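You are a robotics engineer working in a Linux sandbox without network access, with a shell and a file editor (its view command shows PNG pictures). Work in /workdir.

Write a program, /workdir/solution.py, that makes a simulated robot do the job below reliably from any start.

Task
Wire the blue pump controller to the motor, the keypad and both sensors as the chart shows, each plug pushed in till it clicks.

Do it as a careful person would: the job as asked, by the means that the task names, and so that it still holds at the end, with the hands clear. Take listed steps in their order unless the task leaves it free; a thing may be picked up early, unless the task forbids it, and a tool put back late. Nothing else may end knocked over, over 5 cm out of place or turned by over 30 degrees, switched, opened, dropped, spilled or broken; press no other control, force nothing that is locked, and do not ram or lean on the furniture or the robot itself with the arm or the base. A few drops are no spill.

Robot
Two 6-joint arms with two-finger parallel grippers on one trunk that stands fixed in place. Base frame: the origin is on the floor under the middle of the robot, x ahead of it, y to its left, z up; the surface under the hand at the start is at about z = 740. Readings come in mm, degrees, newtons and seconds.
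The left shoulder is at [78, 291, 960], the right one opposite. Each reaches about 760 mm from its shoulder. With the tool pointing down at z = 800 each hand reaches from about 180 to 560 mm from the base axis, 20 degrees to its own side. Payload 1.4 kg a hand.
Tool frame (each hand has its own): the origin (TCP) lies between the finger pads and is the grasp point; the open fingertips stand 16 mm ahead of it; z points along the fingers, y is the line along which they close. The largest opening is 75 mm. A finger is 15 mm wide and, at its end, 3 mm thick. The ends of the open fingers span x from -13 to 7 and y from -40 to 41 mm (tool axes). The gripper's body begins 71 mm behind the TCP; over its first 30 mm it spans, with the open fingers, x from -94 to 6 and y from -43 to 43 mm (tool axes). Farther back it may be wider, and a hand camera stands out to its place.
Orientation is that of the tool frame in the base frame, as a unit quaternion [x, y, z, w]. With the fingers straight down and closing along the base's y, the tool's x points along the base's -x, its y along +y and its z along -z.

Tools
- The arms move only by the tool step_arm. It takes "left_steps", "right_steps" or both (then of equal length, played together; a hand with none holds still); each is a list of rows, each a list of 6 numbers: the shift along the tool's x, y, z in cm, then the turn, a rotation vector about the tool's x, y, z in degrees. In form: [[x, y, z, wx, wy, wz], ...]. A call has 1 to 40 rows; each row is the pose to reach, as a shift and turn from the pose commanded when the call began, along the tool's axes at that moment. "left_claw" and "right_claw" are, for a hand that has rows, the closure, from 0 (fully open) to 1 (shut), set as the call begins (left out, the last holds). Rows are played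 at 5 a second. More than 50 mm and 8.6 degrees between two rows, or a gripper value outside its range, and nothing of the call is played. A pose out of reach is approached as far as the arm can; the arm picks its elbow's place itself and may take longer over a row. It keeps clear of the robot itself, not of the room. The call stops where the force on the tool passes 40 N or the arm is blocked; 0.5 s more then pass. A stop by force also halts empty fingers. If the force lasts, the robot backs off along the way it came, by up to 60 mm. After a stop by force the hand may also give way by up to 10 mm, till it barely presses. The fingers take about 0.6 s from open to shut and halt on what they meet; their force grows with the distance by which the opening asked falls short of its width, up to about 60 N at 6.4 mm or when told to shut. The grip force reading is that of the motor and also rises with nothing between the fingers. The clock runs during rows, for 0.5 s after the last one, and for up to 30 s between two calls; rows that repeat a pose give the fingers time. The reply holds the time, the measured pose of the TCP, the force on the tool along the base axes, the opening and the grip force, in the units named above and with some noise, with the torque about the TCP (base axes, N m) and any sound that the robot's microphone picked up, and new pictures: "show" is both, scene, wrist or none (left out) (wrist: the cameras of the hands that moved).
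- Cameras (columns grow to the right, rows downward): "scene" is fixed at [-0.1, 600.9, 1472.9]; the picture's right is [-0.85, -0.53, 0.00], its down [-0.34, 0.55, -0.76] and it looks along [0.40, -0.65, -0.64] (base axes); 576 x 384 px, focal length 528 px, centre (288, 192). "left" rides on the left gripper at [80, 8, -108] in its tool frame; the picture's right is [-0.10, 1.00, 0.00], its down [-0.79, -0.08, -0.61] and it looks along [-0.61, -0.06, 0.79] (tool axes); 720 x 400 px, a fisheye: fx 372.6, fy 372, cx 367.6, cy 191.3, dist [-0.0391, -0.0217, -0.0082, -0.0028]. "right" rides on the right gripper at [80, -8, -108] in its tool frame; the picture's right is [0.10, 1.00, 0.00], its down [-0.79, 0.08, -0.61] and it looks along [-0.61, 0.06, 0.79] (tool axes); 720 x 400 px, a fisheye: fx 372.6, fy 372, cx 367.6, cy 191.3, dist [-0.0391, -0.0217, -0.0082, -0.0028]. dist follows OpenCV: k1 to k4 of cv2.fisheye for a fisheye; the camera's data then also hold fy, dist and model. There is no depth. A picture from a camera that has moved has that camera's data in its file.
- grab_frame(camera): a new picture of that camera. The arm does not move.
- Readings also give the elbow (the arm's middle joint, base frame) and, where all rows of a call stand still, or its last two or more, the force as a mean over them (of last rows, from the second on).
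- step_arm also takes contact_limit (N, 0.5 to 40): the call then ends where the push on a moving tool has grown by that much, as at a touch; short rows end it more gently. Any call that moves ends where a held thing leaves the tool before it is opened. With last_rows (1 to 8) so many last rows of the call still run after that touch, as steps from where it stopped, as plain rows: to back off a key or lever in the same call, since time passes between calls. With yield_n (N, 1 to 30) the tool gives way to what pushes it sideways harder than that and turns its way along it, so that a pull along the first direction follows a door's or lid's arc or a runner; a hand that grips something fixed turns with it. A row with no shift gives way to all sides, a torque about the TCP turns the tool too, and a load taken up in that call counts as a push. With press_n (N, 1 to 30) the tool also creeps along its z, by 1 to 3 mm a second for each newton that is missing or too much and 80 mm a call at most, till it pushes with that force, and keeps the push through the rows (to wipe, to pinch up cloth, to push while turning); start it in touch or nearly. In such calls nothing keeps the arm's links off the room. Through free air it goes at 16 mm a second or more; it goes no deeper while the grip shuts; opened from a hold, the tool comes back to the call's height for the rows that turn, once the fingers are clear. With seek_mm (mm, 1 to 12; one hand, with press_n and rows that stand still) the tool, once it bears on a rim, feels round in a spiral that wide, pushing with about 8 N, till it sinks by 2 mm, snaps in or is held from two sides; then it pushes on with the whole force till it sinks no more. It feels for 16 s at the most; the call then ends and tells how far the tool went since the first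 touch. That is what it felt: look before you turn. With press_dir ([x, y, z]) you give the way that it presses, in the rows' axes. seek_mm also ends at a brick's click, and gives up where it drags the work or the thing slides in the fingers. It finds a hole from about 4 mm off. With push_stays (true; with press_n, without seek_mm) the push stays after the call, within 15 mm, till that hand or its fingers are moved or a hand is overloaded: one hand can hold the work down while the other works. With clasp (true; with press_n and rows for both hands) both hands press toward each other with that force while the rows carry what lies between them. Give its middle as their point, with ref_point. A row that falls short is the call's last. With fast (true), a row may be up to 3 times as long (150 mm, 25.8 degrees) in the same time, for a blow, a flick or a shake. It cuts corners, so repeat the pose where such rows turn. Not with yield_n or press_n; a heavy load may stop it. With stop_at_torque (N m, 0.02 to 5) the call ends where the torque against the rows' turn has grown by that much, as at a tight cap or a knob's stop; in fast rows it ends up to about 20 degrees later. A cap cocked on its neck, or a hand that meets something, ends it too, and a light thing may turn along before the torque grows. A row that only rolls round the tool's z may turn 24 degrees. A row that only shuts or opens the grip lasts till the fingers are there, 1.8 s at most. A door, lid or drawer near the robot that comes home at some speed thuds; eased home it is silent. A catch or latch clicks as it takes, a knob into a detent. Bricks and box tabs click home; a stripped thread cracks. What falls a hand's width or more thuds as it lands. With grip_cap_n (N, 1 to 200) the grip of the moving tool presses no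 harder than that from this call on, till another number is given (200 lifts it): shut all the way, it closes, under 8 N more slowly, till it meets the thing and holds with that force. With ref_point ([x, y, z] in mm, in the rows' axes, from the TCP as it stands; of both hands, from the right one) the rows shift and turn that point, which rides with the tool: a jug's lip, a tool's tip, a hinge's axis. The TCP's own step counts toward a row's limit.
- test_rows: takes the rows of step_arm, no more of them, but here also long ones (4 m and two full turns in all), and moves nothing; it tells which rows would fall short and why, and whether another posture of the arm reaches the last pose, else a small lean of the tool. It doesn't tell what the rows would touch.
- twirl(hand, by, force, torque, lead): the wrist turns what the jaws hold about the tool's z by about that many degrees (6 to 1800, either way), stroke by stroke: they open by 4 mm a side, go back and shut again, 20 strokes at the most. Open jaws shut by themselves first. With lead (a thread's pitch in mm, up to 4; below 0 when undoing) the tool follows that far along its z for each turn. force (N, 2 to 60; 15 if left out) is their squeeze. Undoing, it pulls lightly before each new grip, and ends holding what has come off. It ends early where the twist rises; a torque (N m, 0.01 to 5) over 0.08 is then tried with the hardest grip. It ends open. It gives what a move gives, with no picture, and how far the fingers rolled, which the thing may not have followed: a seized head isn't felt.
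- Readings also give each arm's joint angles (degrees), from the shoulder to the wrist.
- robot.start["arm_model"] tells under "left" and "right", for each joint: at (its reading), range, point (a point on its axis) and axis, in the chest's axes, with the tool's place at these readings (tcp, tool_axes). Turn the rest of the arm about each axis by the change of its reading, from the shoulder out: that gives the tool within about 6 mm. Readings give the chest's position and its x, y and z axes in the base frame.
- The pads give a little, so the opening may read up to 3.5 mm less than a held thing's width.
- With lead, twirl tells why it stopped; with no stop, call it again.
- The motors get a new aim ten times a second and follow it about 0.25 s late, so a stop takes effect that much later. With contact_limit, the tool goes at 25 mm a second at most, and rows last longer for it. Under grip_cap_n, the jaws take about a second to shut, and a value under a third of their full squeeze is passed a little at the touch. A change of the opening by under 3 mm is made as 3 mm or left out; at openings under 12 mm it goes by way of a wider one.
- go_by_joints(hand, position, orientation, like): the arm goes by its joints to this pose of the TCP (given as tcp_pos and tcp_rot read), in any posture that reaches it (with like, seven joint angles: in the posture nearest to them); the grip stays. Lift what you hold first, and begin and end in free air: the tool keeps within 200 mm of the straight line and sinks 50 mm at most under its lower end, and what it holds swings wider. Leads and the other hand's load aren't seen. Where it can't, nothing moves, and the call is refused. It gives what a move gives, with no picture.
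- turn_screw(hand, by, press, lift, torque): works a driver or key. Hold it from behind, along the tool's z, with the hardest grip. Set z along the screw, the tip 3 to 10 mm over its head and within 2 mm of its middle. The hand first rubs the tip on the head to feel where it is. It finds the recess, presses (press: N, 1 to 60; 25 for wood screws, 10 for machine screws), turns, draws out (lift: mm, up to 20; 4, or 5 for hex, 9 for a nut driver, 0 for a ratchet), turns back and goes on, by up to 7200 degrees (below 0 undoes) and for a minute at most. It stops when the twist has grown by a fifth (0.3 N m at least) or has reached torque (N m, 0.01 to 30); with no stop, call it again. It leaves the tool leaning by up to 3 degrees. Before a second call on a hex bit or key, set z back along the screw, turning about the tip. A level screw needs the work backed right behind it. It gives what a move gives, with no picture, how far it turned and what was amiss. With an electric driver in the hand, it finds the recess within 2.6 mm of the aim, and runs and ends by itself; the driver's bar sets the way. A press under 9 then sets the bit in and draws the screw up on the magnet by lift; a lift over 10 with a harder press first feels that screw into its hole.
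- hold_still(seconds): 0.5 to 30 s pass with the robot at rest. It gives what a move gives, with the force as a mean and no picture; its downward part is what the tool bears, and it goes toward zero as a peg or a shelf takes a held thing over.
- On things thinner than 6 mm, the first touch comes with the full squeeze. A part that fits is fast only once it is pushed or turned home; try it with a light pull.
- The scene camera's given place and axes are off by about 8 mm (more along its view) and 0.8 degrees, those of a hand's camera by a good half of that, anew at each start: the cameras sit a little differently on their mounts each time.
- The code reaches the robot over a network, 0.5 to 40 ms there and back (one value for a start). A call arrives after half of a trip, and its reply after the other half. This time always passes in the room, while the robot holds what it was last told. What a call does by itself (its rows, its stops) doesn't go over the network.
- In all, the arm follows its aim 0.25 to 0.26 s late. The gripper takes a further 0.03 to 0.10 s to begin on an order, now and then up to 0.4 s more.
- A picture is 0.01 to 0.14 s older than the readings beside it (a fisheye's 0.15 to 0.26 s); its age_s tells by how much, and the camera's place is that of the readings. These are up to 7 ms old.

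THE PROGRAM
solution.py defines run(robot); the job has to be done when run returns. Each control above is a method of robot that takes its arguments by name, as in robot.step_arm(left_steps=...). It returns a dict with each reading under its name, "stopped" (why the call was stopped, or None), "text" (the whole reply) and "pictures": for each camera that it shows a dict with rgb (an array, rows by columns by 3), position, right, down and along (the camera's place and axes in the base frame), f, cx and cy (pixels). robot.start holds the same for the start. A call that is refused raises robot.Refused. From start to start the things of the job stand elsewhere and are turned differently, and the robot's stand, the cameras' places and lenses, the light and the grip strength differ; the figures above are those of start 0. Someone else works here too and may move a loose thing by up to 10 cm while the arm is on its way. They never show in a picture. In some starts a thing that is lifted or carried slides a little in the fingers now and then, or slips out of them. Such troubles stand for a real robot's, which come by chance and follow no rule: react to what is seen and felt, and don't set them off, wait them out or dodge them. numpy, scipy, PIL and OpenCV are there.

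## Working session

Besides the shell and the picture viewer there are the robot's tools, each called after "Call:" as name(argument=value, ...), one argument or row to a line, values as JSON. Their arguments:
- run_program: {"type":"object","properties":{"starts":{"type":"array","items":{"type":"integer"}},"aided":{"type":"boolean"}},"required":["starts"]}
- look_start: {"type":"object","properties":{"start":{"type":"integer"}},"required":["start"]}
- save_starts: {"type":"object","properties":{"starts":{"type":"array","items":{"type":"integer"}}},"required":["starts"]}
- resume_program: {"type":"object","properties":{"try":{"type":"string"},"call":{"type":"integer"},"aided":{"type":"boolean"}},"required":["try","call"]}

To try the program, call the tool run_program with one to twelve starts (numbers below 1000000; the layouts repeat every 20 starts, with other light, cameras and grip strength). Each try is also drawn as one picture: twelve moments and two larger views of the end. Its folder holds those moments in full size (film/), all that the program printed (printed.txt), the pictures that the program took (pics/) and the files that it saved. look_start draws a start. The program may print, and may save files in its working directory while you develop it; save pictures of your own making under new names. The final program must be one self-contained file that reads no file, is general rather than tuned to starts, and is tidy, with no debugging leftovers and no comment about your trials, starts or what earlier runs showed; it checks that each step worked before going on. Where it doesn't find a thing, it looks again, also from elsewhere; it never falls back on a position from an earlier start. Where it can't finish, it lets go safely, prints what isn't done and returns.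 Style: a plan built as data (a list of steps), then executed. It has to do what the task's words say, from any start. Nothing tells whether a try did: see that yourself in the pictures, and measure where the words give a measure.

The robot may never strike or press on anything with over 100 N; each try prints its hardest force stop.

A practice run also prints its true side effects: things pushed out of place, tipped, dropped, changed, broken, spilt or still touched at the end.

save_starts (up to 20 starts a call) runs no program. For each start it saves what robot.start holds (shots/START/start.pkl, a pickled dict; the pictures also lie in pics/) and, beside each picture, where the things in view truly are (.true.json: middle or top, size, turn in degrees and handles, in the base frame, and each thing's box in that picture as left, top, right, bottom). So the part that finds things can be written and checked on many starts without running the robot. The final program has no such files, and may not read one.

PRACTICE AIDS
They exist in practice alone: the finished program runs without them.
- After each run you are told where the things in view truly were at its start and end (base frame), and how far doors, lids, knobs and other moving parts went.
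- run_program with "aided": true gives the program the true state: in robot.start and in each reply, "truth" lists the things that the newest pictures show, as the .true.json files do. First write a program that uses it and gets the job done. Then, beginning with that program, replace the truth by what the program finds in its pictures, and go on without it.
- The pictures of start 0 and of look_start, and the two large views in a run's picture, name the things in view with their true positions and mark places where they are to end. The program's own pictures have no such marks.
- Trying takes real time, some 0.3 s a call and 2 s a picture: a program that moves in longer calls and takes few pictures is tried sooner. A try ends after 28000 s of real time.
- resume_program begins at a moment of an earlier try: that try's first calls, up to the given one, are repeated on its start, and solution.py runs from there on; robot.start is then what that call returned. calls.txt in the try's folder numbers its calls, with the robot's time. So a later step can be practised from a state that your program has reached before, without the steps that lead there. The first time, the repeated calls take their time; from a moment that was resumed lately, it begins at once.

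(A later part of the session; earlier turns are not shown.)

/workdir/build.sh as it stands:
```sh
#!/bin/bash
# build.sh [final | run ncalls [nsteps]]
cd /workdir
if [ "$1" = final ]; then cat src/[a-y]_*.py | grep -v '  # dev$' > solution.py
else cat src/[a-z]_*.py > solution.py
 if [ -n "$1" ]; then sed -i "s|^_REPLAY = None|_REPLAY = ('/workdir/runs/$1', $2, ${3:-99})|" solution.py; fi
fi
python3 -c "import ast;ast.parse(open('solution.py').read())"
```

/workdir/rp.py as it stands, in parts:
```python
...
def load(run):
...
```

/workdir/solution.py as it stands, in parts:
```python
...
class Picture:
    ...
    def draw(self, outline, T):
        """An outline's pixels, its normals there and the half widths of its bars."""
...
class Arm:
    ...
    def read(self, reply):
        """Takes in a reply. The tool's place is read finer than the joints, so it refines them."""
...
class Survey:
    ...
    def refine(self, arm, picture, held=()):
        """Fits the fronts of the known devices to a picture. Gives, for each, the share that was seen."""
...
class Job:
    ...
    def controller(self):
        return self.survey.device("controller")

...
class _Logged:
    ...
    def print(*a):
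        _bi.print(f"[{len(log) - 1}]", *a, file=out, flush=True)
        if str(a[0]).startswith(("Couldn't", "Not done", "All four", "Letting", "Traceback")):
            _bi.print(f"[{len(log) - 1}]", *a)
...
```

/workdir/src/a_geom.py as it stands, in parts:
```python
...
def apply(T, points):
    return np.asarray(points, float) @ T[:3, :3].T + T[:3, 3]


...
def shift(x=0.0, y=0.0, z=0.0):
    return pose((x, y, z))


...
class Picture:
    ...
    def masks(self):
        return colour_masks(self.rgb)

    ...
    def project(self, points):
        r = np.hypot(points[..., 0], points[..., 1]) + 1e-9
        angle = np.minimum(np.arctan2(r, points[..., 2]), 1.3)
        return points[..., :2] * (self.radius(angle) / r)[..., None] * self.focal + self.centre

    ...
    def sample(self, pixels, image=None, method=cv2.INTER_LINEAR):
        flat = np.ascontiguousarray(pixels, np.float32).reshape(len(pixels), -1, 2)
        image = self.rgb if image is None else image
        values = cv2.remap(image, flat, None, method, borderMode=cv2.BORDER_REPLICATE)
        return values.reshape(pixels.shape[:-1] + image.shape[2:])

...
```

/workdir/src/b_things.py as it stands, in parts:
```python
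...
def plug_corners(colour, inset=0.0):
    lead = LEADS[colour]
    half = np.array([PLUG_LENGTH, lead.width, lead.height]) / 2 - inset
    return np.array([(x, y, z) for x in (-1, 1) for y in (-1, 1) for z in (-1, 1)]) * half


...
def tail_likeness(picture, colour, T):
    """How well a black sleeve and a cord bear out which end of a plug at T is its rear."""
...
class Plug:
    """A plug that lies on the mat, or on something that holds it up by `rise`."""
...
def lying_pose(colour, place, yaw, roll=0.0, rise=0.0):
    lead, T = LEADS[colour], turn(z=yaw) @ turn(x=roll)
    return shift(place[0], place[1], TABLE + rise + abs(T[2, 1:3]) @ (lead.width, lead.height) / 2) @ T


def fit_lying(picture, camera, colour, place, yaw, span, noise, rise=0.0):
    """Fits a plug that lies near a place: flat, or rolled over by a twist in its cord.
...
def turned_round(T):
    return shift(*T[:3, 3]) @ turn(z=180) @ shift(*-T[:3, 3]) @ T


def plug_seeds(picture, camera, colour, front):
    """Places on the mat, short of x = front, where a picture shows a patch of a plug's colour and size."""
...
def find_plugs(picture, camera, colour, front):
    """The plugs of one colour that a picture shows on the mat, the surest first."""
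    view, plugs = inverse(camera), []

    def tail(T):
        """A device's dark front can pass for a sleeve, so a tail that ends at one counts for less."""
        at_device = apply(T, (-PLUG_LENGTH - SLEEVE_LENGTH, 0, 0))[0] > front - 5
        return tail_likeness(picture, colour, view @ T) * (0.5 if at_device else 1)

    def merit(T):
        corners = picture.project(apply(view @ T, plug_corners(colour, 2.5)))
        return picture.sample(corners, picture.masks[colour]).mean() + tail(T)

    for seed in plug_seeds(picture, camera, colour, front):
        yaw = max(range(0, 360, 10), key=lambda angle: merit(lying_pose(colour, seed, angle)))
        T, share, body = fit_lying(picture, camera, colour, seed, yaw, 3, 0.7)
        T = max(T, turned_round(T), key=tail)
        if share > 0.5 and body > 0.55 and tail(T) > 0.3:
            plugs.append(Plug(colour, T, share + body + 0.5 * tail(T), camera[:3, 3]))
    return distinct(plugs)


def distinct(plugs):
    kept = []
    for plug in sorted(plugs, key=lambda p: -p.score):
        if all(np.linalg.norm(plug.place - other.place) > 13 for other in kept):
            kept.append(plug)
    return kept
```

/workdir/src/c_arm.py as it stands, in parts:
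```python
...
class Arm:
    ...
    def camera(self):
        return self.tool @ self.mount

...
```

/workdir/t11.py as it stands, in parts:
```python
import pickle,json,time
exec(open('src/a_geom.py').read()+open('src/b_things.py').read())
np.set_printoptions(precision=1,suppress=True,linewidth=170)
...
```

```bash
cd /workdir && sed -n 1,330p src/f_job.py
```

```text
# ---------------------------------------------------------------- the work

TRAVEL = TABLE + 110            # of the empty hand
CARRY = TABLE + 80              # of the hand with a plug
LEANS = (35, 30, 40, 26)        # of the hand while it holds a plug level for its socket
CLEARANCES = (20, 14, 10)       # by how much the fingers open wider than the plug
LEANING_GRASPS = sorted(((clearance, lean, roll, skew) for clearance, lean, roll, skew
                         in product(CLEARANCES, LEANS, (0, 8, -8, 15, -15), (0, 12, -12, 22, -22))
                         if abs(roll) + abs(skew) <= 30),       # more of both would hold the plug by its top edge
                        key=lambda way: -way[0] / 3 + LEANS.index(way[1]) / 2 + abs(way[2]) / 3 + abs(way[3]) / 5)
PINCHES = sorted(product((0, 20, 40), (0, 8, -8, 14, 21), (0, 12, -12, 22, -22), (0, 20, -20, 35, -35)),
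                 key=lambda way: np.abs(way) @ (0.1, 1, 1, 1))  # lean, back, roll and skew at a plug that is hemmed in
SURVEY_VIEWS = ((130, 150, 890, 0, 33), (90, 250, 835, 0, 35), (80, 130, 850, -45, 25),    # before the controller,
                (90, 40, 830, 0, 38), (100, 20, 850, 30, 25))                              # beside it, z, yaw, lean
APPROACH = ((60, 50, 25), (30, 0, 12), (12, 0, 0))      # of the plug's nose before its socket, beside it and over it
AIMS = ((0, 0), (0, 0), (0, 1.3), (0, -1.3), (1.3, 0), (-1.3, 0))      # beside and over the socket's middle
SAG = 0.5                       # by which the arm falls short in height on its last small steps
ENTRIES = ((14, 0), (18, 0), (18, 5), (18, -5))         # force and roll of the pushes that get the nose in
STROKES = ((18, 0, 0), (22, 0, 0), (28, 0, 0),          # force, pitch and yaw of those that get the plug home
           (28, 2, 0), (28, -2, 0), (28, 0, 1.5), (28, 0, -1.5), (31, 4, 0), (31, -4, 0))
SEATING = 22                    # force of the push that follows the click
PULLS = (8, 14, 20, 26)
SNUG = (1.5, 0.3, 1.2, 0.4, 1.5, 0.4)       # how far a held plug may be from where it was taken
SLID = (5, 0.3, 5, 0.4, 12, 0.4)            # and after it has slid
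SURE = 1.75                     # score of a plug that was seen well
ASIDE = 205.0                   # so far before the devices a plug is clear of the cords of the inner leads
OPEN_MAT = 90.0                 # and so far before them the hand has room at a plug
LOOP = 185.0                    # how far a loose lead's cord reaches behind its plugs
SWEEP = OPEN_MAT + LOOP         # a cord that gets farther out could sweep a plug that was put aside off the table
SOCKET_VIEWS = ((70, 65, 12), (70, 65, 25), (60, 45, 35))       # of the tool before a socket, over it, and its lean


def lifted(T, height):
    return shift(z=max(height - T[2, 3], 0)) @ T


def opening_for(colour, clearance, skew=0.0):
    return LEADS[colour].width + clearance + PAD_LENGTH * np.radians(abs(skew))


def view_of(x, y):
    """The tool's pose from which its camera looks down on a place of the mat."""
    lean = np.interp(x, (250, 450), (-10, 10))
    return hand_pose(x - 30 - 3 * lean, y, TABLE + 150, 0, lean)


@dataclass
class Hold:
    """A plug between an arm's fingers."""
    arm: Arm
    colour: str
    taken: np.ndarray           # its pose in the tool's frame, as it was taken
    grip: np.ndarray            # and as it was last seen
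    device: str = None          # at whose socket it is
    clicked: bool = False

    @property
    def pose(self):
        return self.arm.tool @ self.grip

    @property
    def gap(self):
        """By how much the fingers stand wider than the plug."""
        lead = LEADS[self.colour]
        return self.arm.opening - abs(self.grip[1, 1:3]) @ (lead.width, lead.height)

    @property
    def is_lost(self):
        return self.gap < -4

    @property
    def wide(self):
        """The opening that frees the plug."""
        return opening_for(self.colour, 12)

    def tool(self, T):
        """The tool's pose that puts the plug at T."""
        return T @ inverse(self.grip)

    def lowered(self, tool):
        """A pose of the tool, brought down till the plug or the hand is just over the mat."""
        points = np.vstack([hand_shape(self.arm, self.wide), apply(self.grip, plug_corners(self.colour))])
        return shift(z=TABLE + 1.3 - apply(tool, points)[:, 2].min()) @ tool

    def releases(self, T):
        """The tool's poses from which the plug comes to lie flat at T.
        One that is held by its top and bottom is let go tilted, so that it topples."""
        rolls = (35, -35, 145, -145) if abs(self.grip[1, 2]) > 0.7 else (0,)
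        tools = [self.tool(T @ turn(x=roll)) for roll in rolls]
        return [self.lowered(tool) for tool in tools if tool[2, 2] < 0]


class Job:
    def __init__(self, robot):
        self.robot = robot
        self.arms = {side: Arm(robot, side) for side in ("left", "right")}
        self.survey = Survey(list(self.arms.values()))
        self.mounted = set()        # sides whose camera has been measured on the hand
        self.calibrated = set()     # and whose arm has been measured against the devices
        self.loose = []             # the other plugs that were last seen on the mat
        self.mat = None
        self.hold = None
        self.fetches = Counter()    # how often a plug has been fetched for each socket
        self.home_marks = {}        # how far each plug seemed to stand out once it was home

    # ------------------------------------------------------------ getting about

    @property
    def controller(self):
        return self.survey.device("controller")

    def travel(self, arm, T, **options):
        """Goes to T over the top of everything."""
        height = CARRY if self.hold else TRAVEL
        ends = [lifted(U, height) for U in (arm.tool, T) if U[2, 3] < height - 5]
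        return arm.move(*ends, T, **options)

    def park(self, side):
        arm = self.arms[side]
        T = hand_pose(290, arm.sign * 380, TABLE + 220, 0, 10)
        if np.linalg.norm(arm.miss(T)[:3]) > 40:
            self.travel(arm, T)
        if arm.adrift:
            arm.restate()

    def use(self, arm):
        """Gives an arm, with the other one out of its way."""
        self.park("left" if arm.side == "right" else "right")
        return arm

    def arm_for(self, colour):
        """The arm on whose side of the controller a lead's device stands."""
        side = "left" if self.survey.device(CHART[colour])[1, 3] > self.controller[1, 3] else "right"
        if CHART[colour] not in self.survey.found or side not in self.calibrated:
            raise Trouble(f"the {CHART[colour]} hasn't been found")
        return self.arms[side]

    def inward(self, device, colour):
        """1 where a lead's other socket is to the left of the one in this device, else -1."""
        return self.arm_for(colour).sign * (1 if device == "controller" else -1)

    def look(self, arm, picture):
        held = [apply(self.hold.pose, plug_corners(self.hold.colour, -4))] if self.hold else []
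        before = arm.tool  # dev
        shares = self.survey.refine(arm, picture, held)
        print("look", {k[:4]: round(v, 2) for k, v in shares.items()}, arm.tool[:3, 3] - before[:3, 3])  # dev
        return shares

    # ------------------------------------------------------------ finding things

    def learn_devices(self, side):
        """Finds the devices on one side, and calibrates that side's arm against them."""
        arm = self.use(self.arms[side])
        if side in self.mounted or self.survey.fit_mount(arm, Picture(self.robot.start["pictures"][side])):
            self.mounted.add(side)
        for x, y in product((390, 320), (120, 10, 230, -100)):
            picture = self.travel(arm, hand_pose(x, arm.sign * y, TABLE + 150, 0, 33), look=True)
            if side in self.mounted or self.survey.fit_mount(arm, picture):
                self.mounted.add(side)
                if self.survey.discover(arm, picture):
                    self.look(arm, picture)
                    break
        else:
            raise Trouble("the controller wasn't found")
        for back, beside, z, yaw, lean in SURVEY_VIEWS:
            T = hand_pose(self.controller[0, 3] - back, self.controller[1, 3] + arm.sign * beside, z, arm.sign * yaw, lean)
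            if arm.reaches(T):
                picture = arm.move(T, look=True)
                if len(self.survey.found) < len(DEVICES):
                    self.survey.discover(arm, picture)
                self.look(arm, picture)
        self.calibrated.add(side)
        print({name: self.survey.state[self.survey.parts[name]] for name in self.survey.found}, arm.error)  # dev

    def find_remaining_devices(self):
        """Looks from other places while a device is missing."""
        for side, back, beside in product(sorted(self.calibrated), (160, 220, 110), (140, 210)):
            arm = self.arms[side]
            T = hand_pose(self.controller[0, 3] - back, self.controller[1, 3] + arm.sign * beside, TABLE + 130, 0, 38)
            if len(self.survey.found) < len(DEVICES) and arm.reaches(T):
                picture = self.travel(self.use(arm), T, look=True)
                self.survey.discover(arm, picture)
                self.look(arm, picture)
        if len(self.survey.found) < len(DEVICES):
            raise Trouble("not found: " + ", ".join(sorted(set(DEVICES) - self.survey.found)))

    def plugs_in(self, arm, picture):
        """The loose plugs that a picture shows."""
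        eye = arm.camera[:3, 3]
        seats = [self.survey.seat(name, colour)[:3, 3] for name, colour in self.survey.occupied]
        return [plug for colour in LEADS if self.loose_ends(colour)
                for plug in find_plugs(picture, arm.camera, colour, self.controller[0, 3])
                if all(np.linalg.norm(np.cross(seat - eye, unit(plug.place - eye))) > 14 for seat in seats)]

    def loose_ends(self, colour):
        return 2 - sum(colour == other for _, other in self.survey.occupied)

    def search(self, colour):
        """Looks over the mat until it has seen a lead's loose plugs."""
        arm, (front, middle) = self.use(self.arm_for(colour)), self.controller[:2, 3]
        self.loose, self.mat, plugs = [], MatMap(self.controller), []
        for beside in (100, -50, 250, -200, 380):
            for T in (view_of(front - back, middle + arm.sign * beside) for back in (100, 220)):
                if arm.reaches(T):
                    picture = self.travel(arm, T, opening=FULL_OPENING, look=True)
                    self.look(arm, picture)
                    self.loose = distinct(self.loose + self.plugs_in(arm, picture))
                    self.mat.update(arm, picture, self.loose)
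            print("seen", [(p.colour, p.place[:2].round(), round(heading(p.pose)), round(roll_of(p.pose)), round(p.score, 2)) for p in self.loose])  # dev
            plugs = [plug for plug in self.loose if plug.colour == colour][:self.loose_ends(colour)]
            if sum(plug.score > SURE for plug in plugs) == self.loose_ends(colour):
                break
        if not plugs:
            raise Trouble(f"no loose {colour} plug was found")
        return [plug for plug in plugs if plug.score > SURE] or plugs

    def find(self, device, colour, laid=None):
        """The loose plug that was laid at a pose, or else the one that gets to a device without its cord
        crossing itself. Where that one is hemmed in, the lead's other plug will do."""
        plugs = self.search(colour)
        if laid is None:
            way = sum(plug.pose[:3, 0] for plug in plugs)
            plugs.sort(key=lambda plug: self.inward(device, colour) * np.cross(way, plug.place)[2])
        else:
            plugs.sort(key=lambda plug: np.linalg.norm(plug.place - laid[:3, 3]))
        chosen = next(filter(self.has_grasp, plugs), plugs[0])
        self.loose = [plug for plug in self.loose if plug is not chosen]
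        return chosen

    # ------------------------------------------------------------ taking a plug

    def obstacles(self, plug, margin=3):
        """What the hand has to keep clear of at a plug, and by how much of the other loose ones."""
        others = [plug_obstacle(other.colour, other.pose, margin=margin) for other in self.loose if other is not plug]
        return fixed_obstacles(self.survey) + others

    def leaning_grasps(self, colour, T, obstacles, spare=0.0, plain=False):
        """The grasps with which a plug at T can go into either of its sockets, the best first."""
        arm = self.arm_for(colour)
        seats = [self.survey.seat(name, colour) for name in (CHART[colour], "controller")]
        rolled = roll_of(T)
        for clearance, lean, roll, skew in LEANING_GRASPS:
            opening = opening_for(colour, clearance, skew)
            grasp = Grasp(arm, opening, lean, GRIP_BACK, roll + rolled - np.clip(rolled, -20, 20), skew)
            if (not (plain and (roll or skew)) and grasp.fits(T, obstacles, spare)
                    and arm.reaches(*(seat @ inverse(grasp.grip(T)) for seat in seats))):
                yield grasp

    def upright_grasps(self, plug, obstacles):
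        """The grasps from above with which a plug can be moved, the best first."""
        colour, T = plug.colour, plug.pose
        arms = sorted((self.arms[side] for side in self.calibrated), key=lambda arm: arm is not self.arm_for(colour))
        for roll, arm, skew in product((0, 12, -12, 22, -22), arms, (0, 180)):
            grasps = [Grasp(arm, opening_for(colour, clearance), 0, back, roll, skew)
                      for clearance, back in product(CLEARANCES, (0, 8, -8))]
            grasps.sort(key=lambda grasp: self.mat.cord_under(grasp, T))
            yield from islice((grasp for grasp in grasps if grasp.fits(T, obstacles)), 1)

    def has_grasp(self, plug):
        obstacles = self.obstacles(plug)
        return any(self.upright_grasps(plug, obstacles)) or any(self.leaning_grasps(plug.colour, plug.pose, obstacles))

    def distance(self, T):
        """How far a pose is before the row of devices."""
        return -(inverse(self.controller) @ T)[0, 3]

    def free_spot(self, hold, near, distances=None):
        """The tool's pose that lays a held plug close to `near`, where it can be taken well; or None.
        A springy cord undoes a turn, so the plug is turned as little as can be. It takes the lead's other
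        plug along when it is drawn lengthwise, but only in part when it is moved sideways."""
        colour, arm, way = hold.colour, hold.arm, level(near)[:2, 0]
        hand, body = hand_shape(arm, hold.wide), solid(plug_corners(colour))
        others = [plug_obstacle(plug.colour, plug.pose) for plug in self.loose if plug.colour != colour]
        others += fixed_obstacles(self.survey)
        least, most = distances or (70, max(self.distance(near), 160))
        steps, turns = np.arange(-144, 145, 12), sorted(range(-120, 121, 30), key=abs)
        moves = sorted(np.array(list(product(steps, steps))), key=lambda move: np.hypot(*move) - 0.4 * way @ move)
        for twist, plain, move in product(turns, (True, False), moves):
            T = lying_pose(colour, near[:2, 3] + move, heading(near) + twist)
            sweeps = self.loose_ends(colour) == 2 and self.distance(T @ shift(x=-LOOP)) > SWEEP
            if sweeps or abs(heading(T)) > 125 or not least <= self.distance(T) <= most or not self.mat.is_bare(colour, T):
                continue
            drawn = way * (way @ move)
            obstacles = others + [plug_obstacle(colour, shift(*drawn + share * (move - drawn)) @ plug.pose)
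                                  for plug in self.loose if plug.colour == colour for share in (0, 0.5)]
            for tool in hold.releases(T) if is_clear(apply(T, body), obstacles, 12) else ():
                if (is_clear(apply(tool, hand), obstacles)
                        and arm.reaches(tool, shift(z=60) @ tool, opening=hold.wide, elbow=EASY_ELBOW)
                        and any(self.leaning_grasps(colour, T, obstacles, 3, plain))):
                    return tool
        return None

    def moving_grasp(self, plug, near, distances):
        """A grasp with which a plug can be laid out close to `near`, or None.
        At need a finger may nudge another loose plug."""
        for margin in (3, 0, -np.inf):
            obstacles = self.obstacles(plug, margin)
            for grasp in chain(self.upright_grasps(plug, obstacles),
                               islice(self.leaning_grasps(plug.colour, plug.pose, obstacles), 1)):
                grip = grasp.grip(plug.pose)
                if self.free_spot(Hold(grasp.arm, plug.colour, grip, grip), near, distances) is not None:
                    return grasp
        return None

    def pinch_for(self, plug):
        """Some way to get the fingers round a plug or its sleeve."""
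        arm, obstacles = self.arm_for(plug.colour), fixed_obstacles(self.survey)
        for spare, (lean, back, roll, skew) in product((0, -2.5), PINCHES):
            grasp = Grasp(arm, opening_for(plug.colour, 10, skew), lean, back, roll, skew)
            if grasp.fits(plug.pose, obstacles, spare):
                return grasp
        raise Trouble(f"no hand has room at the {plug.colour} plug")

    def home_in(self, plug, grasp, above):
        """Looks at a plug from so far above a grasp, and corrects its pose."""
        arm, T = self.use(grasp.arm), grasp.tool(plug.pose, above)
        near = np.linalg.norm(arm.miss(T)[:3]) < 40
        if T[0, 3] < STAND_FRONT + 90:      # the robot keeps clear of its stand by the opening that a move begins with
            arm.hold(3, opening=grasp.opening)
        picture = (Arm.move if near else self.travel)(arm, T, opening=grasp.opening, look=True)
        self.look(arm, picture)
        if not refit(picture, arm.camera, plug):
            raise Trouble(f"the {plug.colour} plug isn't where it was seen")
        self.mat.update(arm, picture, [*self.loose, plug])
        dump(self, plug)  # dev

    def close_on(self, plug, grasp):
        """Lowers the hand that hovers over a plug, and shuts the fingers on it."""
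```

```bash
cd /workdir && sed -n 331,700p src/f_job.py; cat src/g_plan.py; cat t53.py
```

```text
        arm, colour = grasp.arm, plug.colour
        print("pick", colour, plug.place, round(heading(plug.pose)), arm.side, grasp.opening, grasp.lean, grasp.back, grasp.roll, grasp.skew)  # dev
        self.home_in(plug, grasp, 20)
        if not grasp.has_room(plug.pose, fixed_obstacles(self.survey), -4):
            raise Trouble(f"the hand has no room at the {colour} plug")
        arm.settle(grasp.tool(plug.pose, 20), 4)
        arm.come_down(grasp.tool(plug.pose))
        if grasp.roll:      # the lower fingertip lets the hand farther down once it has come in
            narrow = replace(grasp, opening=opening_for(colour, 5))
            arm.hold(2, opening=narrow.opening)
            arm.move(narrow.tool(plug.pose), step=6)
        print("miss", arm.miss(grasp.tool(plug.pose)), arm.force)  # dev
        arm.hold(4, opening=0)

    def pick(self, plug, grasp):
        """Takes a plug that the hand hovers over, and lifts it."""
        arm, colour = grasp.arm, plug.colour
        self.close_on(plug, grasp)
        rolls = (0,) if grasp.lean else (0, np.copysign(90, roll_of(plug.pose)))
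        grips = [squared(inverse(arm.tool) @ level(plug.pose) @ turn(x=grasp.roll + roll)) for roll in rolls]
        hold = min((Hold(arm, colour, grip, grip) for grip in grips), key=lambda hold: abs(hold.gap + 1))
        if not -2.3 < hold.gap < (-0.25 if grasp.lean else 2):
            opening = arm.opening
            arm.hold(3, opening=grasp.opening)
            raise Trouble(f"the fingers shut to {opening:.1f} mm on the {colour} plug")
        self.hold = hold
        self.measure_grip(arm.move(grasp.tool(plug.pose, CARRY - arm.tool[2, 3]), step=15, look=True))

    def measure_grip(self, picture):
        """Finds how the plug sits between the fingers."""
        hold = self.hold
        (grip, share), (slid, slid_share) = (
            fit_plug(picture, hold.colour, inverse(hold.arm.mount), hold.taken, spread, span, 2.0)
            for spread, span in ((SNUG, 10), (SLID, 25)))
        print("grip", round(share, 2), to_vector(inverse(hold.taken) @ grip), round(slid_share, 2), to_vector(inverse(hold.taken) @ slid), hold.arm.opening, apply(inverse(grip), (0, 0, 0)))  # dev
        if slid_share > share + 0.12:
            hold.taken, grip, share = slid, slid, slid_share
        if share < 0.3 or hold.is_lost or hold.gap > 2:
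            raise Trouble(f"the {hold.colour} plug isn't seen between the fingers")
        hold.grip = grip

    def set_down(self, near, distances=None):
        """Lays the held plug on a free spot close to `near`, or else below the hand. Gives its pose."""
        hold, arm = self.hold, self.hold.arm
        tool = self.free_spot(hold, near, distances)
        if tool is None:
            tool = hold.lowered(shift(x=min(self.distance(hold.pose) - OPEN_MAT, 0)) @ arm.tool)
        print("set down", (tool @ hold.grip)[:3, 3], round(heading(tool @ hold.grip)), round(roll_of(tool @ hold.grip)))  # dev
        self.travel(arm, shift(z=10) @ tool, step=20)
        arm.move(tool, step=6)
        self.let_go()
        return tool @ hold.grip

    def let_go(self):
        """Opens the fingers and draws them up, along their faces."""
        hold, arm, self.hold = self.hold, self.hold.arm, None
        if hold.device:
            self.survey.occupied.add((hold.device, hold.colour))
        arm.send([arm.joints] * 4, opening=hold.wide)
        arm.move(arm.tool @ shift(*35 * unit(arm.tool[2, :3] * (1, 0, 1))), step=12)

    def draw_out(self, plug):
        """Draws a plug that is hemmed in out onto the open mat, and gives its pose there."""
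        self.home_in(plug, self.pinch_for(plug), 45)
        grasp, way = self.pinch_for(plug), shift(x=self.distance(plug.pose) - OPEN_MAT)
        arm = grasp.arm
        self.close_on(plug, grasp)
        try:
            arm.move(shift(z=5) @ way @ arm.tool, step=10)
        finally:
            arm.hold(3, opening=grasp.opening)
        arm.move(lifted(arm.tool, CARRY), step=12)
        return way @ plug.pose

    def lay_out(self, plug, near, distances=None):
        """Moves a plug to a free spot close to `near`, and gives its pose there."""
        grasp = self.moving_grasp(plug, near, distances)
        if grasp:
            self.home_in(plug, grasp, 45)
            if not grasp.fits(plug.pose, self.obstacles(plug), -2):
                grasp = self.moving_grasp(plug, near, distances)
        if not grasp:
            return self.draw_out(plug)
        self.pick(plug, grasp)
        return self.set_down(near, distances)

    def fetch(self, device, colour):
        """Takes the plug for a socket with the leaning hand. Where that can't be done, it lays the plug out first.
        One that keeps failing, or that its cord twists over again, is laid before the socket for a fresh start."""
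        self.fetches[device, colour] += 1
        laid, stubborn = None, self.fetches[device, colour] % 3 == 0
        for last in (False, False, True):
            plug = self.find(device, colour, laid)
            grasp = None if stubborn else next(self.leaning_grasps(colour, plug.pose, self.obstacles(plug)), None)
            if grasp:
                self.home_in(plug, grasp, 45)
                for grasp in self.leaning_grasps(colour, plug.pose, self.obstacles(plug)):
                    if last or not self.mat.cord_under(grasp, plug.pose):
                        return self.pick(plug, grasp)
            if not last:
                stubborn |= laid is not None and abs(roll_of(plug.pose)) > 45
                laid = self.lay_out(plug, self.survey.socket(device, colour) @ shift(x=-OPEN_MAT) if stubborn else plug.pose)
                stubborn = False
        raise Trouble(f"the {colour} plug couldn't be laid out")

    def put_aside(self, colour):
        """Gets a lead's loose plug out from where the cords of the inner leads will lie."""
        sign = self.arm_for(colour).sign
        near = self.controller @ shift(-ASIDE - 25, sign * 120) @ turn(z=-sign * 90)
        for last in (False, False, True):
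            plug = self.find("controller", colour)
            if self.distance(plug.pose) > ASIDE - 15 * last:
                return
            if not last:
                self.lay_out(plug, near, (ASIDE + 5, ASIDE + 40))
        raise Trouble(f"the {colour} plug doesn't stay aside")

    # ------------------------------------------------------------ plugging it in

    def aim(self, device, gap, beside=0.0, over=0.0, roll=0.0, pitch=0.0, yaw=0.0):
        """The tool's pose that holds the plug's nose so far before its socket."""
        hold = self.hold
        nose = self.survey.socket(device, hold.colour) @ shift(-gap, beside, over) @ turn(roll, pitch, yaw)
        return hold.tool(nose @ shift(-LEADS[hold.colour].nose - PLUG_LENGTH / 2))

    def nose(self):
        """Where the readings put the held plug's nose: inside its socket, beside its middle and over it."""
        hold = self.hold
        mouth = self.survey.socket(hold.device, hold.colour)
        return apply(inverse(mouth) @ hold.pose, (PLUG_LENGTH / 2 + LEADS[hold.colour].nose, 0, 0))

    def check_grip(self, device):
        """Makes sure that the pads have enough of the held plug, and that the hand has room once it is home."""
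        hold = self.hold
        back, _, over = inverse(hold.grip)[:3, 3]
        hand = apply(hold.tool(self.survey.seat(device, hold.colour)), hand_shape(hold.arm, hold.arm.opening))
        print("room", round(min(o.spare(hand) for o in fixed_obstacles(self.survey)), 1))  # dev
        if back < -14 or over > 16 or not is_clear(hand, fixed_obstacles(self.survey), -3):
            raise Trouble(f"the {hold.colour} plug has slid in the fingers")

    def line_up(self, device, views):
        """Brings the held plug before its socket, measuring both at each stop. It comes from the side of
        the lead's other socket, so that the other plug stays on that side and not under this one."""
        arm, side = self.hold.arm, self.inward(device, self.hold.colour)
        for gap, beside, over in views:
            T = self.aim(device, gap, side * beside, over)
            picture = arm.move(T, step=30 if beside else 10, look=True)
            print("lined", arm.miss(T), arm.force)  # dev
            if np.linalg.norm(arm.miss(T)[:3]) > 12:
                raise Trouble(f"the {self.hold.colour} plug is held back")
            self.look(arm, picture)
            self.measure_grip(picture)
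            self.check_grip(device)

    def feed(self, device, offset):
        """Slides the plug's nose up to its socket, and lightly against it."""
        hold = self.hold
        hold.device = device
        for gap in (6, 3, 0, -3, -3, -3):
            hold.arm.move(shift(z=SAG) @ self.aim(device, gap, *offset), step=3)
            depth, astray = self.nose()[0], np.linalg.norm(self.nose()[1:] - offset)
            print("feed", gap, self.nose(), to_vector(inverse(self.survey.seat(device, hold.colour)) @ hold.pose)[3:], truth(hold.arm, hold))  # dev
            if gap < 0 and (astray < 1 or depth > 2):
                break
        if astray > 5 or hold.is_lost:
            raise Trouble(f"the {hold.colour} plug hasn't got to its socket")

    def commands_for(self, gap, forces, *aim):
        """Joint commands with which the held plug, so far before its socket, pushes along its axis with these forces."""
        hold, arm = self.hold, self.hold.arm
        joints = arm.joints_for(self.aim(hold.device, gap, *aim), arm.true_joints)
        if joints is None:
            raise Trouble(f"the {arm.side} arm doesn't reach the {hold.device}")
        nose = apply(hold.grip, (PLUG_LENGTH / 2 + LEADS[hold.colour].nose, 0, 0))
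        way = self.survey.seat(hold.device, hold.colour)[:3, 0]
        return [joints - arm.error + arm.windup(joints, nose, way * force) for force in forces]

    def stroke(self, peak, *aim):
        """One short push along the socket's axis. Gives whether the plug has clicked."""
        hold, crest = self.hold, [peak] * 2 if peak < 24 else [peak / 2 + 5, peak, peak / 2 + 5]
        try:
            hold.arm.send(self.commands_for(-self.nose()[0] - 1, [5, 10, *crest, 10, 6, 3, 0, 0], *aim), fast=True)
        finally:
            hold.clicked |= hold.arm.reply.get("heard") in ("snap", "click")
            print("stroke", peak, aim, self.nose(), to_vector(inverse(self.survey.seat(hold.device, hold.colour)) @ hold.pose)[3:], hold.arm.reply.get("heard"), hold.arm.opening, truth(hold.arm, hold))  # dev
        return hold.clicked

    def push_home(self, offset):
        """Pushes ever harder. It twists a plug that catches at the socket's mouth and rocks one that binds
        inside. Gives whether it clicked."""
        for peak, roll in ENTRIES:
            if self.stroke(peak, *offset, roll):
                return True
            if self.nose()[0] > 3.5:
                return any(self.stroke(force, *offset, roll, *tilt) for force, *tilt in STROKES)
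        return False

    def withdraw(self):
        """Draws the held plug out of its socket, pulling ever harder."""
        hold = self.hold
        for pull in PULLS:
            pulling = self.commands_for(-self.nose()[0], (-pull / 2, -pull, -pull)) if self.nose()[0] > 0 else []
            hold.arm.send(pulling + self.commands_for(20, (0, 0)), fast=True)
            print("pull", pull, self.nose(), hold.arm.opening, truth(hold.arm, hold))  # dev
            if self.nose()[0] < -8:
                hold.device = None
                return
        raise Trouble(f"the {hold.colour} plug is stuck in the {hold.device}")

    def insert(self, device):
        """Puts the held plug into its socket, aiming a little differently each time it doesn't go in."""
        views = APPROACH
        for offset in AIMS:
            self.line_up(device, views)
            self.feed(device, offset)
            if self.push_home(offset):
                self.stroke(SEATING, *offset)
                return self.let_go()
            self.withdraw()
            views = APPROACH[1:]
        raise Trouble(f"the {self.hold.colour} plug doesn't go into the {device}")

    def protrusion(self, device, colour):
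        """How far a plug stands out of its socket, or None where it isn't seen there."""
        arm = self.use(self.arm_for(colour))
        for back, over, lean in SOCKET_VIEWS:
            view = self.survey.socket(device, colour) @ hand_pose(-back, 0, over, 0, lean)
            if arm.reaches(view):
                picture = self.travel(arm, view, opening=FULL_OPENING, look=True)
                self.look(arm, picture)
                score, out = fit_seated(picture, arm.camera, colour, self.survey.seat(device, colour))
                print("check", device, colour, round(score, 2), round(out, 2))  # dev
                if score > 0.85:
                    return out
        return None

    def press_again(self, device, colour, out):
        """Takes hold of a plug that stands so far out of its socket, and pushes it home."""
        arm, T = self.arm_for(colour), self.survey.seat(device, colour) @ shift(x=-out)
        grasp = Grasp(arm, opening_for(colour, 12), LEANS[0], GRIP_BACK)
        tool = T @ inverse(grasp.grip(lying_pose(colour, (0, 0), 0)))
        self.travel(arm, shift(z=30) @ tool, opening=grasp.opening)
        arm.come_down(tool)
        arm.hold(4, opening=0)
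        grip = squared(inverse(arm.tool) @ T)
        self.hold = Hold(arm, colour, grip, grip, device)
        for force, *tilt in STROKES[:5] if abs(self.hold.gap + 1) < 2 else ():
            if self.stroke(force, 0, 0, 0, *tilt):
                break
        self.let_go()

    def is_home(self, device, colour):
        """Looks whether a plug is in its socket, and presses it once more where it has come out a little."""
        mark = self.home_marks.get((device, colour), np.inf)
        out = self.protrusion(device, colour)
        if out is not None and out > min(mark + 1.2, 2.0):
            self.press_again(device, colour, out)
            out = self.protrusion(device, colour)
        if out is None:
            self.survey.occupied.discard((device, colour))
            return False
        if out > 3:
            raise Trouble(f"the {colour} plug stands {out:.0f} mm out of the {device}")
        self.home_marks[device, colour] = out
        return True

    def connect(self, device, colour):
        """Plugs a lead into a device, unless it is seen to be home there."""
        if (device, colour) in self.survey.occupied and self.is_home(device, colour):
            return
        self.fetch(device, colour)
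        self.insert(device)
        if not self.is_home(device, colour):
            raise Trouble(f"the {colour} plug hasn't stayed in the {device}")

    def make_safe(self):
        """Frees the hands after a step has failed."""
        hold = self.hold
        if hold and not hold.is_lost and not (hold.clicked and self.nose()[0] > 5):
            try:
                if hold.device:
                    self.withdraw()
                self.set_down(hold.pose)
            except Trouble as trouble:
                print(f"Letting go where the plug is: {trouble}")
        if self.hold:
            self.let_go()
        for side, arm in self.arms.items():
            if arm.adrift:
                self.park(side)
            elif arm.tool[2, 3] < CARRY:
                arm.move(lifted(arm.tool, TRAVEL), step=20)


# ---------------------------------------------------------------- the plan

CHART = {"yellow": "keypad", "blue": "pressure sensor", "red": "motor", "white": "flow sensor"}
OUTER_LEADS, INNER_LEADS = ("white", "red"), ("blue", "yellow")
ATTEMPTS = 5


@dataclass
class Step:
    goal: str
    action: object
    arguments: tuple
    preparatory: bool = False   # such a step is no part of the job's result


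def make_plan():
    """The outer leads are closed last, so that no plug has to be fetched from under a fixed cord."""
    def plug_in(colour, name):
        return Step(f"plug the {colour} lead into the {name}", Job.connect, (name, colour))

    sides = ("left", "right")
    plan = [Step(f"find the devices with the {side} hand", Job.learn_devices, (side,), preparatory=True) for side in sides]
    plan += [Step("find all five devices", Job.find_remaining_devices, (), preparatory=True)]
    for colour in OUTER_LEADS:
        plan += [plug_in(colour, CHART[colour]),
                 Step(f"put the other {colour} plug aside", Job.put_aside, (colour,), preparatory=True)]
    for colour in INNER_LEADS:
        plan += [plug_in(colour, CHART[colour]), plug_in(colour, "controller")]
    plan += [plug_in(colour, "controller") for colour in reversed(OUTER_LEADS)]
    plan += [Step(f"see that the {colour} plug is home in the {name}", Job.connect, (name, colour))
             for colour in ("white", "blue", "yellow", "red") for name in (CHART[colour], "controller")]
    return plan + [Step(f"take the {side} hand clear", Job.park, (side,)) for side in sides]


def carry_out(job, step):
    """Tries a step until it works. Gives whether it did."""
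    print("STEP", step.goal)  # dev
    for _ in range(ATTEMPTS):
        try:
            job.make_safe()
            step.action(job, *step.arguments)
            return True
        except (Trouble, job.robot.Refused) as trouble:
            print(f"Couldn't {step.goal}: {trouble}")
    return False


def run(robot):
    job, undone = Job(robot), {}
    for step in make_plan():
        if carry_out(job, step):
            undone.pop((step.action, step.arguments), None)
        elif not step.preparatory:
            undone.setdefault((step.action, step.arguments), step.goal)
    print("Not done: " + "; ".join(undone.values()) if undone else "All four leads are plugged in.")
# run the plug finder on logged pictures, with the camera corrected from the run's printed calibration
import sys,pickle,re,numpy as np
np.set_printoptions(precision=1,suppress=True,linewidth=200)
run,side,colour=sys.argv[1:4]; ids=list(map(int,sys.argv[4:]))
log=pickle.load(open(f'runs/{run}/log.pkl','rb'))
O={'__name__':'x'}; exec(open(f'runs/{run}/solution.py').read(),O); O['print']=lambda *a:None
N={'__name__':'x'}; exec(open('solution.py').read(),N)
class R:
    Refused=KeyError
    start,n=log[0][2],0
    def __getattr__(self,name):
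        def call(**k):
            R.n+=1
            return log[R.n][2]
        return call
job=O['Job'](R())
for step in O['make_plan']()[:3]: O['carry_out'](job,step)
arm=job.arms[side]
for i in ids:
    arm.read(log[i][2]); pic=O['Picture'](log[i][2]['pictures'][side]); job.survey.refine(arm,pic)
    f=lambda ps:[(p.place[:2].round().tolist(),round(O['heading'](p.pose)),round(p.score,2)) for p in ps]
    print(i,'old',f(O['find_plugs'](pic,arm.camera,colour,job.controller[0,3])),'new',f(N['find_plugs'](pic,arm.camera,colour,job.controller[0,3])),
          [(t['centre'],t['yaw']) for t in log[i][2].get('truth',[]) if t['name']==colour+' plug'])
```

```bash
cd /workdir && cat > t54.py <<'EOF'
import sys,pickle,re,numpy as np,cv2
np.set_printoptions(precision=1,suppress=True,linewidth=200)
run,side,colour=sys.argv[1:4]; ids=list(map(int,sys.argv[4:]))
log=pickle.load(open(f'runs/{run}/log.pkl','rb'))
O={'__name__':'x'}; exec(open(f'runs/{run}/solution.py').read(),O); O['print']=lambda *a:None
N={'__name__':'x'}; exec(open('solution.py').read(),N)
class R:
    Refused=KeyError
    start,n=log[0][2],0
    def __getattr__(self,name):
        def call(**k):
            R.n+=1
            return log[R.n][2]
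        return call
job=O['Job'](R())
for step in O['make_plan']()[:3]: O['carry_out'](job,step)
arm=job.arms[side]
ims=[]
for i in ids:
    arm.read(log[i][2]); pic=O['Picture'](log[i][2]['pictures'][side]); job.survey.refine(arm,pic)
    view=O['inverse'](arm.camera); front=job.controller[0,3]
    im=pic.rgb.astype(np.uint8).copy()
    im=cv2.resize(im,None,fx=3,fy=3,interpolation=cv2.INTER_CUBIC)
    for p in O['find_plugs'](pic,arm.camera,colour,front):
        for T in (p.pose,O['turned_round'](p.pose)):
            print(i,T[:3,3],round(O['heading'](T)),round(O['roll_of'](T)),'tail',round(O['tail_likeness'](pic,colour,view@T),2),'end x-front',O['apply'](T,(-42,0,0))[0]-front)
        px=pic.draw(O['plug_outline'](colour,view@p.pose),view@p.pose)[0]
        for q in px: cv2.circle(im,tuple(((q+0.5)*3).astype(int)),1,(255,0,255),-1)
        c=((px.mean(0)+0.5)*3).astype(int)
        crop=np.pad(im,((250,250),(250,250),(0,0)))[c[1]:c[1]+500,c[0]:c[0]+500]
        ims.append(crop)
    print([(t['centre'],t['yaw']) for t in log[i][2].get('truth',[]) if t['name']==colour+' plug'],front)
cv2.imwrite('tmp/t54.png',np.hstack(ims)[...,::-1])
EOF
python3 t54.py 041_start93 left yellow 378 379 380 381
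```

```text
378 [455.93 -12.85 745.68] 160 2 tail 0.49 end x-front 12.804276785333855
378 [455.93 -12.85 745.68] -20 2 tail 0.0 end x-front -61.05084522023549
[([463.0, -13.0, 747.0], -114.0), ([475.0, 90.0, 785.0], -90.0)] 480.052360218204
379 [452.64 -13.05 746.41] 161 1 tail 0.42 end x-front 9.870752886907837
379 [452.64 -13.05 746.41] -19 1 tail 0.08 end x-front -64.69051226549863
[([463.0, -13.0, 747.0], -114.0), ([475.0, 90.0, 785.0], -90.0)] 480.052360218204
380 [456.04 -12.95 745.56] 161 1 tail 0.39 end x-front 13.115434747712015
380 [456.04 -12.95 745.56] -19 1 tail 0.0 end x-front -61.177955405067905
[([463.0, -13.0, 747.0], -114.0), ([475.0, 90.0, 785.0], -90.0)] 480.06905808457594
381 [453.35 -12.47 746.33] 161 1 tail 0.52 end x-front 10.50236431795389
381 [453.35 -12.47 746.33] -19 1 tail 0.06 end x-front -63.94401841895484
[([463.0, -13.0, 747.0], -114.0), ([475.0, 90.0, 785.0], -90.0)] 480.06905808457594
```

View /workdir/tmp/t54.png

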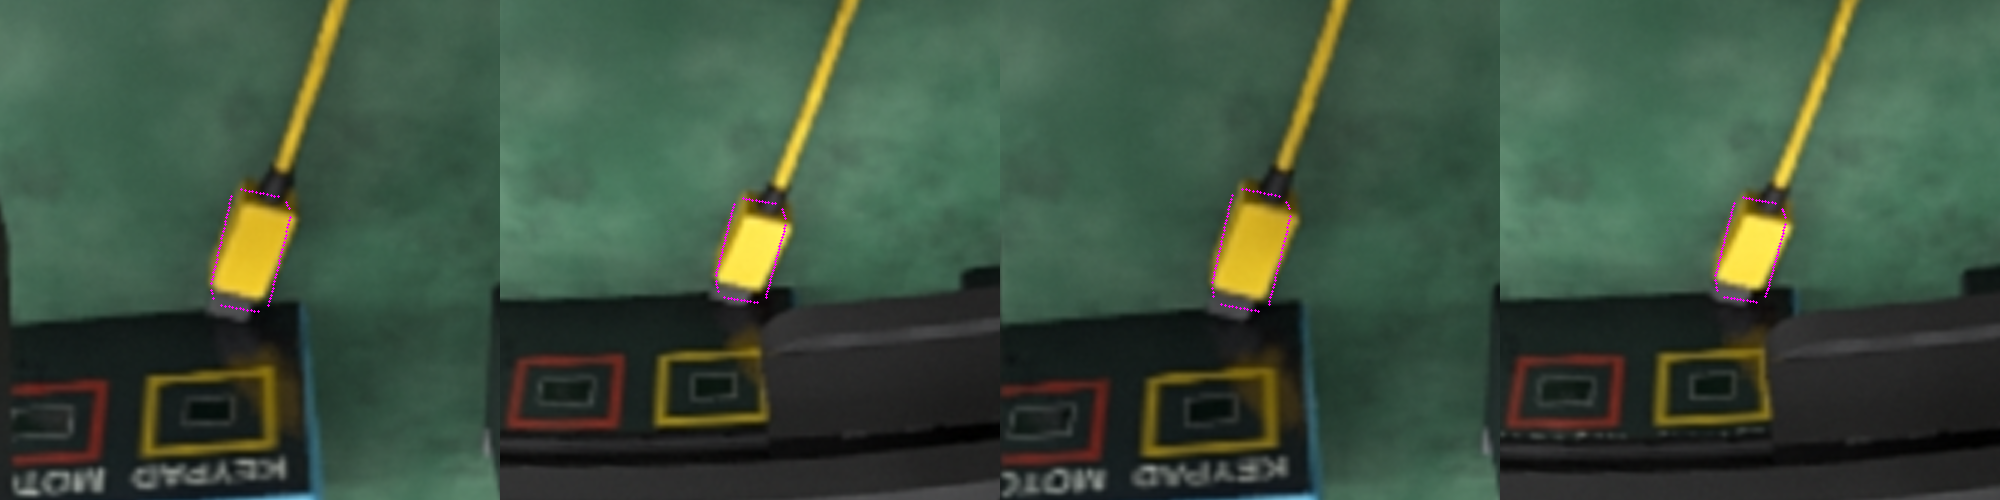

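```bash
cd /workdir && cp old/v7/b_things.py src/b_things.py && python3 - <<'EOF'
p='src/b_things.py'; s=open(p).read()
old=s[s.index("    def merit(T):\n        corners = picture.project(apply(view @ T, plug_corners(colour, 2.5)))"):s.index("    return distinct(plugs)\n")]
new='''    def merit(T):
        corners = picture.project(apply(view @ T, plug_corners(colour, 2.5)))
        return picture.sample(corners, picture.masks[colour]).mean() + tail_likeness(picture, colour, view @ T)

    def tail(T):
        return max(tail_likeness(picture, colour, view @ T @ shift(y=aside)) - 0.03 * abs(aside) for aside in range(-3, 4))

    for seed in plug_seeds(picture, camera, colour, front):
        yaw = max(range(0, 360, 10), key=lambda angle: merit(lying_pose(colour, seed, angle)))
        T, share, body = fit_lying(picture, camera, colour, seed, yaw, 3, 0.7)
        T = max(T, turned_round(T), key=tail)
        if share > 0.5 and body > 0.55 and tail(T) > 0.3:
            plugs.append(Plug(colour, T, share + body + 0.5 * tail(T), camera[:3, 3]))
'''
s=s.replace(old,new); open(p,'w').write(s)
EOF
./build.sh && python3 t53.py 041_start93 left yellow 378 379 380 381; ls runs | awk -F_ '{print $1}' | uniq -c | tail -20; cat src/z_dev.py | head -120
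```

```text
378 old [([456.0, -13.0], 160, 1.95)] new [([456.0, -13.0], 160, 1.95)] [([463.0, -13.0, 747.0], -114.0), ([475.0, 90.0, 785.0], -90.0)]
379 old [([453.0, -13.0], 161, 1.82)] new [([453.0, -13.0], 161, 1.85)] [([463.0, -13.0, 747.0], -114.0), ([475.0, 90.0, 785.0], -90.0)]
380 old [([456.0, -13.0], 161, 1.87)] new [([456.0, -13.0], 161, 1.93)] [([463.0, -13.0, 747.0], -114.0), ([475.0, 90.0, 785.0], -90.0)]
381 old [([453.0, -12.0], 161, 1.89)] new [([453.0, -12.0], 161, 1.89)] [([463.0, -13.0, 747.0], -114.0), ([475.0, 90.0, 785.0], -90.0)]
      4 022
      6 023
      8 024
      1 025
      1 026
      1 027
      8 028
      1 029
      4 030
      1 031
     12 032
      4 033
     12 034
      1 035
     12 036
      6 037
      6 038
      6 039
      1 040
      6 041


# ---- development only
import pickle as _pickle, os as _os, traceback as _tb, builtins as _bi
np.set_printoptions(precision=2, suppress=True, linewidth=200)
_REPLAY = None


class _Logged:
    def __init__(self, robot, log):
        self._robot, self.Refused, self.log, self.start = robot, robot.Refused, log, log[0][2]

    def __getattr__(self, name):
        def call(**k):
            reply = getattr(self._robot, name)(**k)
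            self.log.append((name, k, reply))
            _snap(len(self.log) - 1)
            return reply
        return call


_JOB, _STATES, _STEP = [None], {}, [0]


def _snap(n):
    pass


def _state(job):
    s = job.survey
    return _pickle.loads(_pickle.dumps(dict(
        survey={k: getattr(s, k) for k in ("state", "covariance", "found", "occupied", "last_joints")},
        arms={h: {k: getattr(a, k) for k in ("command", "joints", "play", "error", "mount", "adrift", "opening")} for h, a in job.arms.items()},
        job={k: getattr(job, k) for k in ("mounted", "home_marks")})))


def _old_state(folder, log):
    class Stop(BaseException):
        pass
    class R:
        Refused = KeyError
        start, n = log[0][2], 0
        def __getattr__(self, name):
            def call(**k):
                if R.n + 1 >= len(log):
                    raise Stop
                R.n += 1
                return log[R.n][2]
            return call
    src = open(folder + "/solution.py").read()
    g = {"__name__": "__main__"}
    exec(src, g)
    g["print"] = lambda *a: None
    g["dump"] = lambda *a: None
    job = g["Job"](R())
    keep = [None]
    send = g["Arm"].send
    def watched(self, *a, **k):
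        keep[0] = _state(job)
        return send(self, *a, **k)
    g["Arm"].send = watched
    try:
        for i, step in enumerate(g["make_plan"]()):
            g["carry_out"](job, step)
    except Stop:
        return keep[0], step.goal


def truth(arm, hold):
    c = [t for t in arm.reply.get("truth", []) if t["name"] == hold.colour + " plug"]
    if not c:
        return ""
    t = min(c, key=lambda t: np.linalg.norm(np.array(t["centre"]) - hold.pose[:3, 3]))
    return t["centre"], t["yaw"], t["tilt"]


_N = [0]


def dump(job, plug):
    m = job.mat
    im = np.dstack([m.cords * 255, m.bare * 120 + m.cords * 255, m.cords * 255]).clip(0, 255).astype(np.uint8)
    for p, col in [(q, (255, 128, 0)) for q in job.loose] + [(plug, (0, 0, 255))]:
        c = apply(inverse(m.frame), plug_hull(p.colour, p.pose, 0))[:, :2] / CELL
        cv2.polylines(im, [cv2.convexHull(c.round().astype(np.int32))], True, col)
    cv2.imwrite(f"map{_N[0]():03d}.png", im.transpose(1, 0, 2)[::-1, ::-1])


_FAULTS = {}
_push, _check, _line, _feed = Job.push_home, Job.check_grip, Job.line_up, Job.feed


def _fault(job, kind, device):
    key = (job.hold.colour, device)
    if _FAULTS.get(key, [])[:1] == [kind]:
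        del _FAULTS[key][0]
        print("FAULT", kind, key)
        return True


_stroke = Job.stroke


def _push2(self, offset):
    if _fault(self, "halfway", self.hold.device):
        self.stroke(14, *offset)
        def skip(*a):
            del self.stroke
        self.stroke = skip
        return True
    return self.stroke(14, *offset) if _fault(self, "nopush", self.hold.device) else _push(self, offset)


def _check2(self, device):
    if _fault(self, "slid", device):
        raise Trouble("test slide")
    if self.distance(self.hold.pose) < 45 and _fault(self, "drop near", device):
        self.hold.arm.hold(4, opening=40)
        self.hold.arm.hold(4, opening=0)
        return
```

```bash
cd /workdir && cat > t55.py <<'EOF'
exec(open('t54.py').read().split("ims=[]")[0])
ims=[]
for i in ids:
    arm.read(log[i][2]); pic=O['Picture'](log[i][2]['pictures'][side]); job.survey.refine(arm,pic)
    view=O['inverse'](arm.camera); front=job.controller[0,3]
    for p in O['find_plugs'](pic,arm.camera,colour,front):
        T=O['turned_round'](p.pose)
        print([round(O['tail_likeness'](pic,colour,view@T@O['shift'](y=a)),2) for a in range(-6,7)])
        behind = np.r_[np.linspace(4, 8, 5), np.linspace(3, 11, 5) + 10] + 16
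        px=pic.project(O['apply'](view@T,np.outer(behind,(-1,0,0))))
        im=np.dstack([pic.masks[colour]*255,pic.masks[colour]*255,pic.masks['black']*255]).astype(np.uint8)
        im2=pic.rgb.astype(np.uint8)
        col=[]
        for m in (im,im2):
            m=cv2.resize(m,None,fx=5,fy=5,interpolation=cv2.INTER_NEAREST)
            for q in px: cv2.circle(m,tuple(((q+0.5)*5).astype(int)),2,(255,0,255),-1)
            c=((px[0]+0.5)*5).astype(int)
            col.append(np.pad(m,((200,200),(200,200),(0,0)))[c[1]:c[1]+400,c[0]:c[0]+400])
        ims.append(np.vstack(col))
cv2.imwrite('tmp/t54.png',np.hstack(ims)[...,::-1])
EOF
python3 t55.py 041_start93 left yellow 378 379 380 381
```

```text
[0.09, 0.02, 0.0, 0.0, 0.0, 0.0, 0.0, 0.0, 0.0, 0.02, 0.1, 0.08, 0.01]
[0.33, 0.14, 0.09, 0.12, 0.09, 0.06, 0.08, 0.1, 0.12, 0.27, 0.37, 0.33, 0.2]
[0.09, 0.03, 0.0, 0.0, 0.0, 0.0, 0.0, 0.0, 0.0, 0.0, 0.0, 0.0, 0.0]
[0.2, 0.14, 0.08, 0.09, 0.12, 0.12, 0.06, 0.08, 0.31, 0.5, 0.45, 0.43, 0.25]
```

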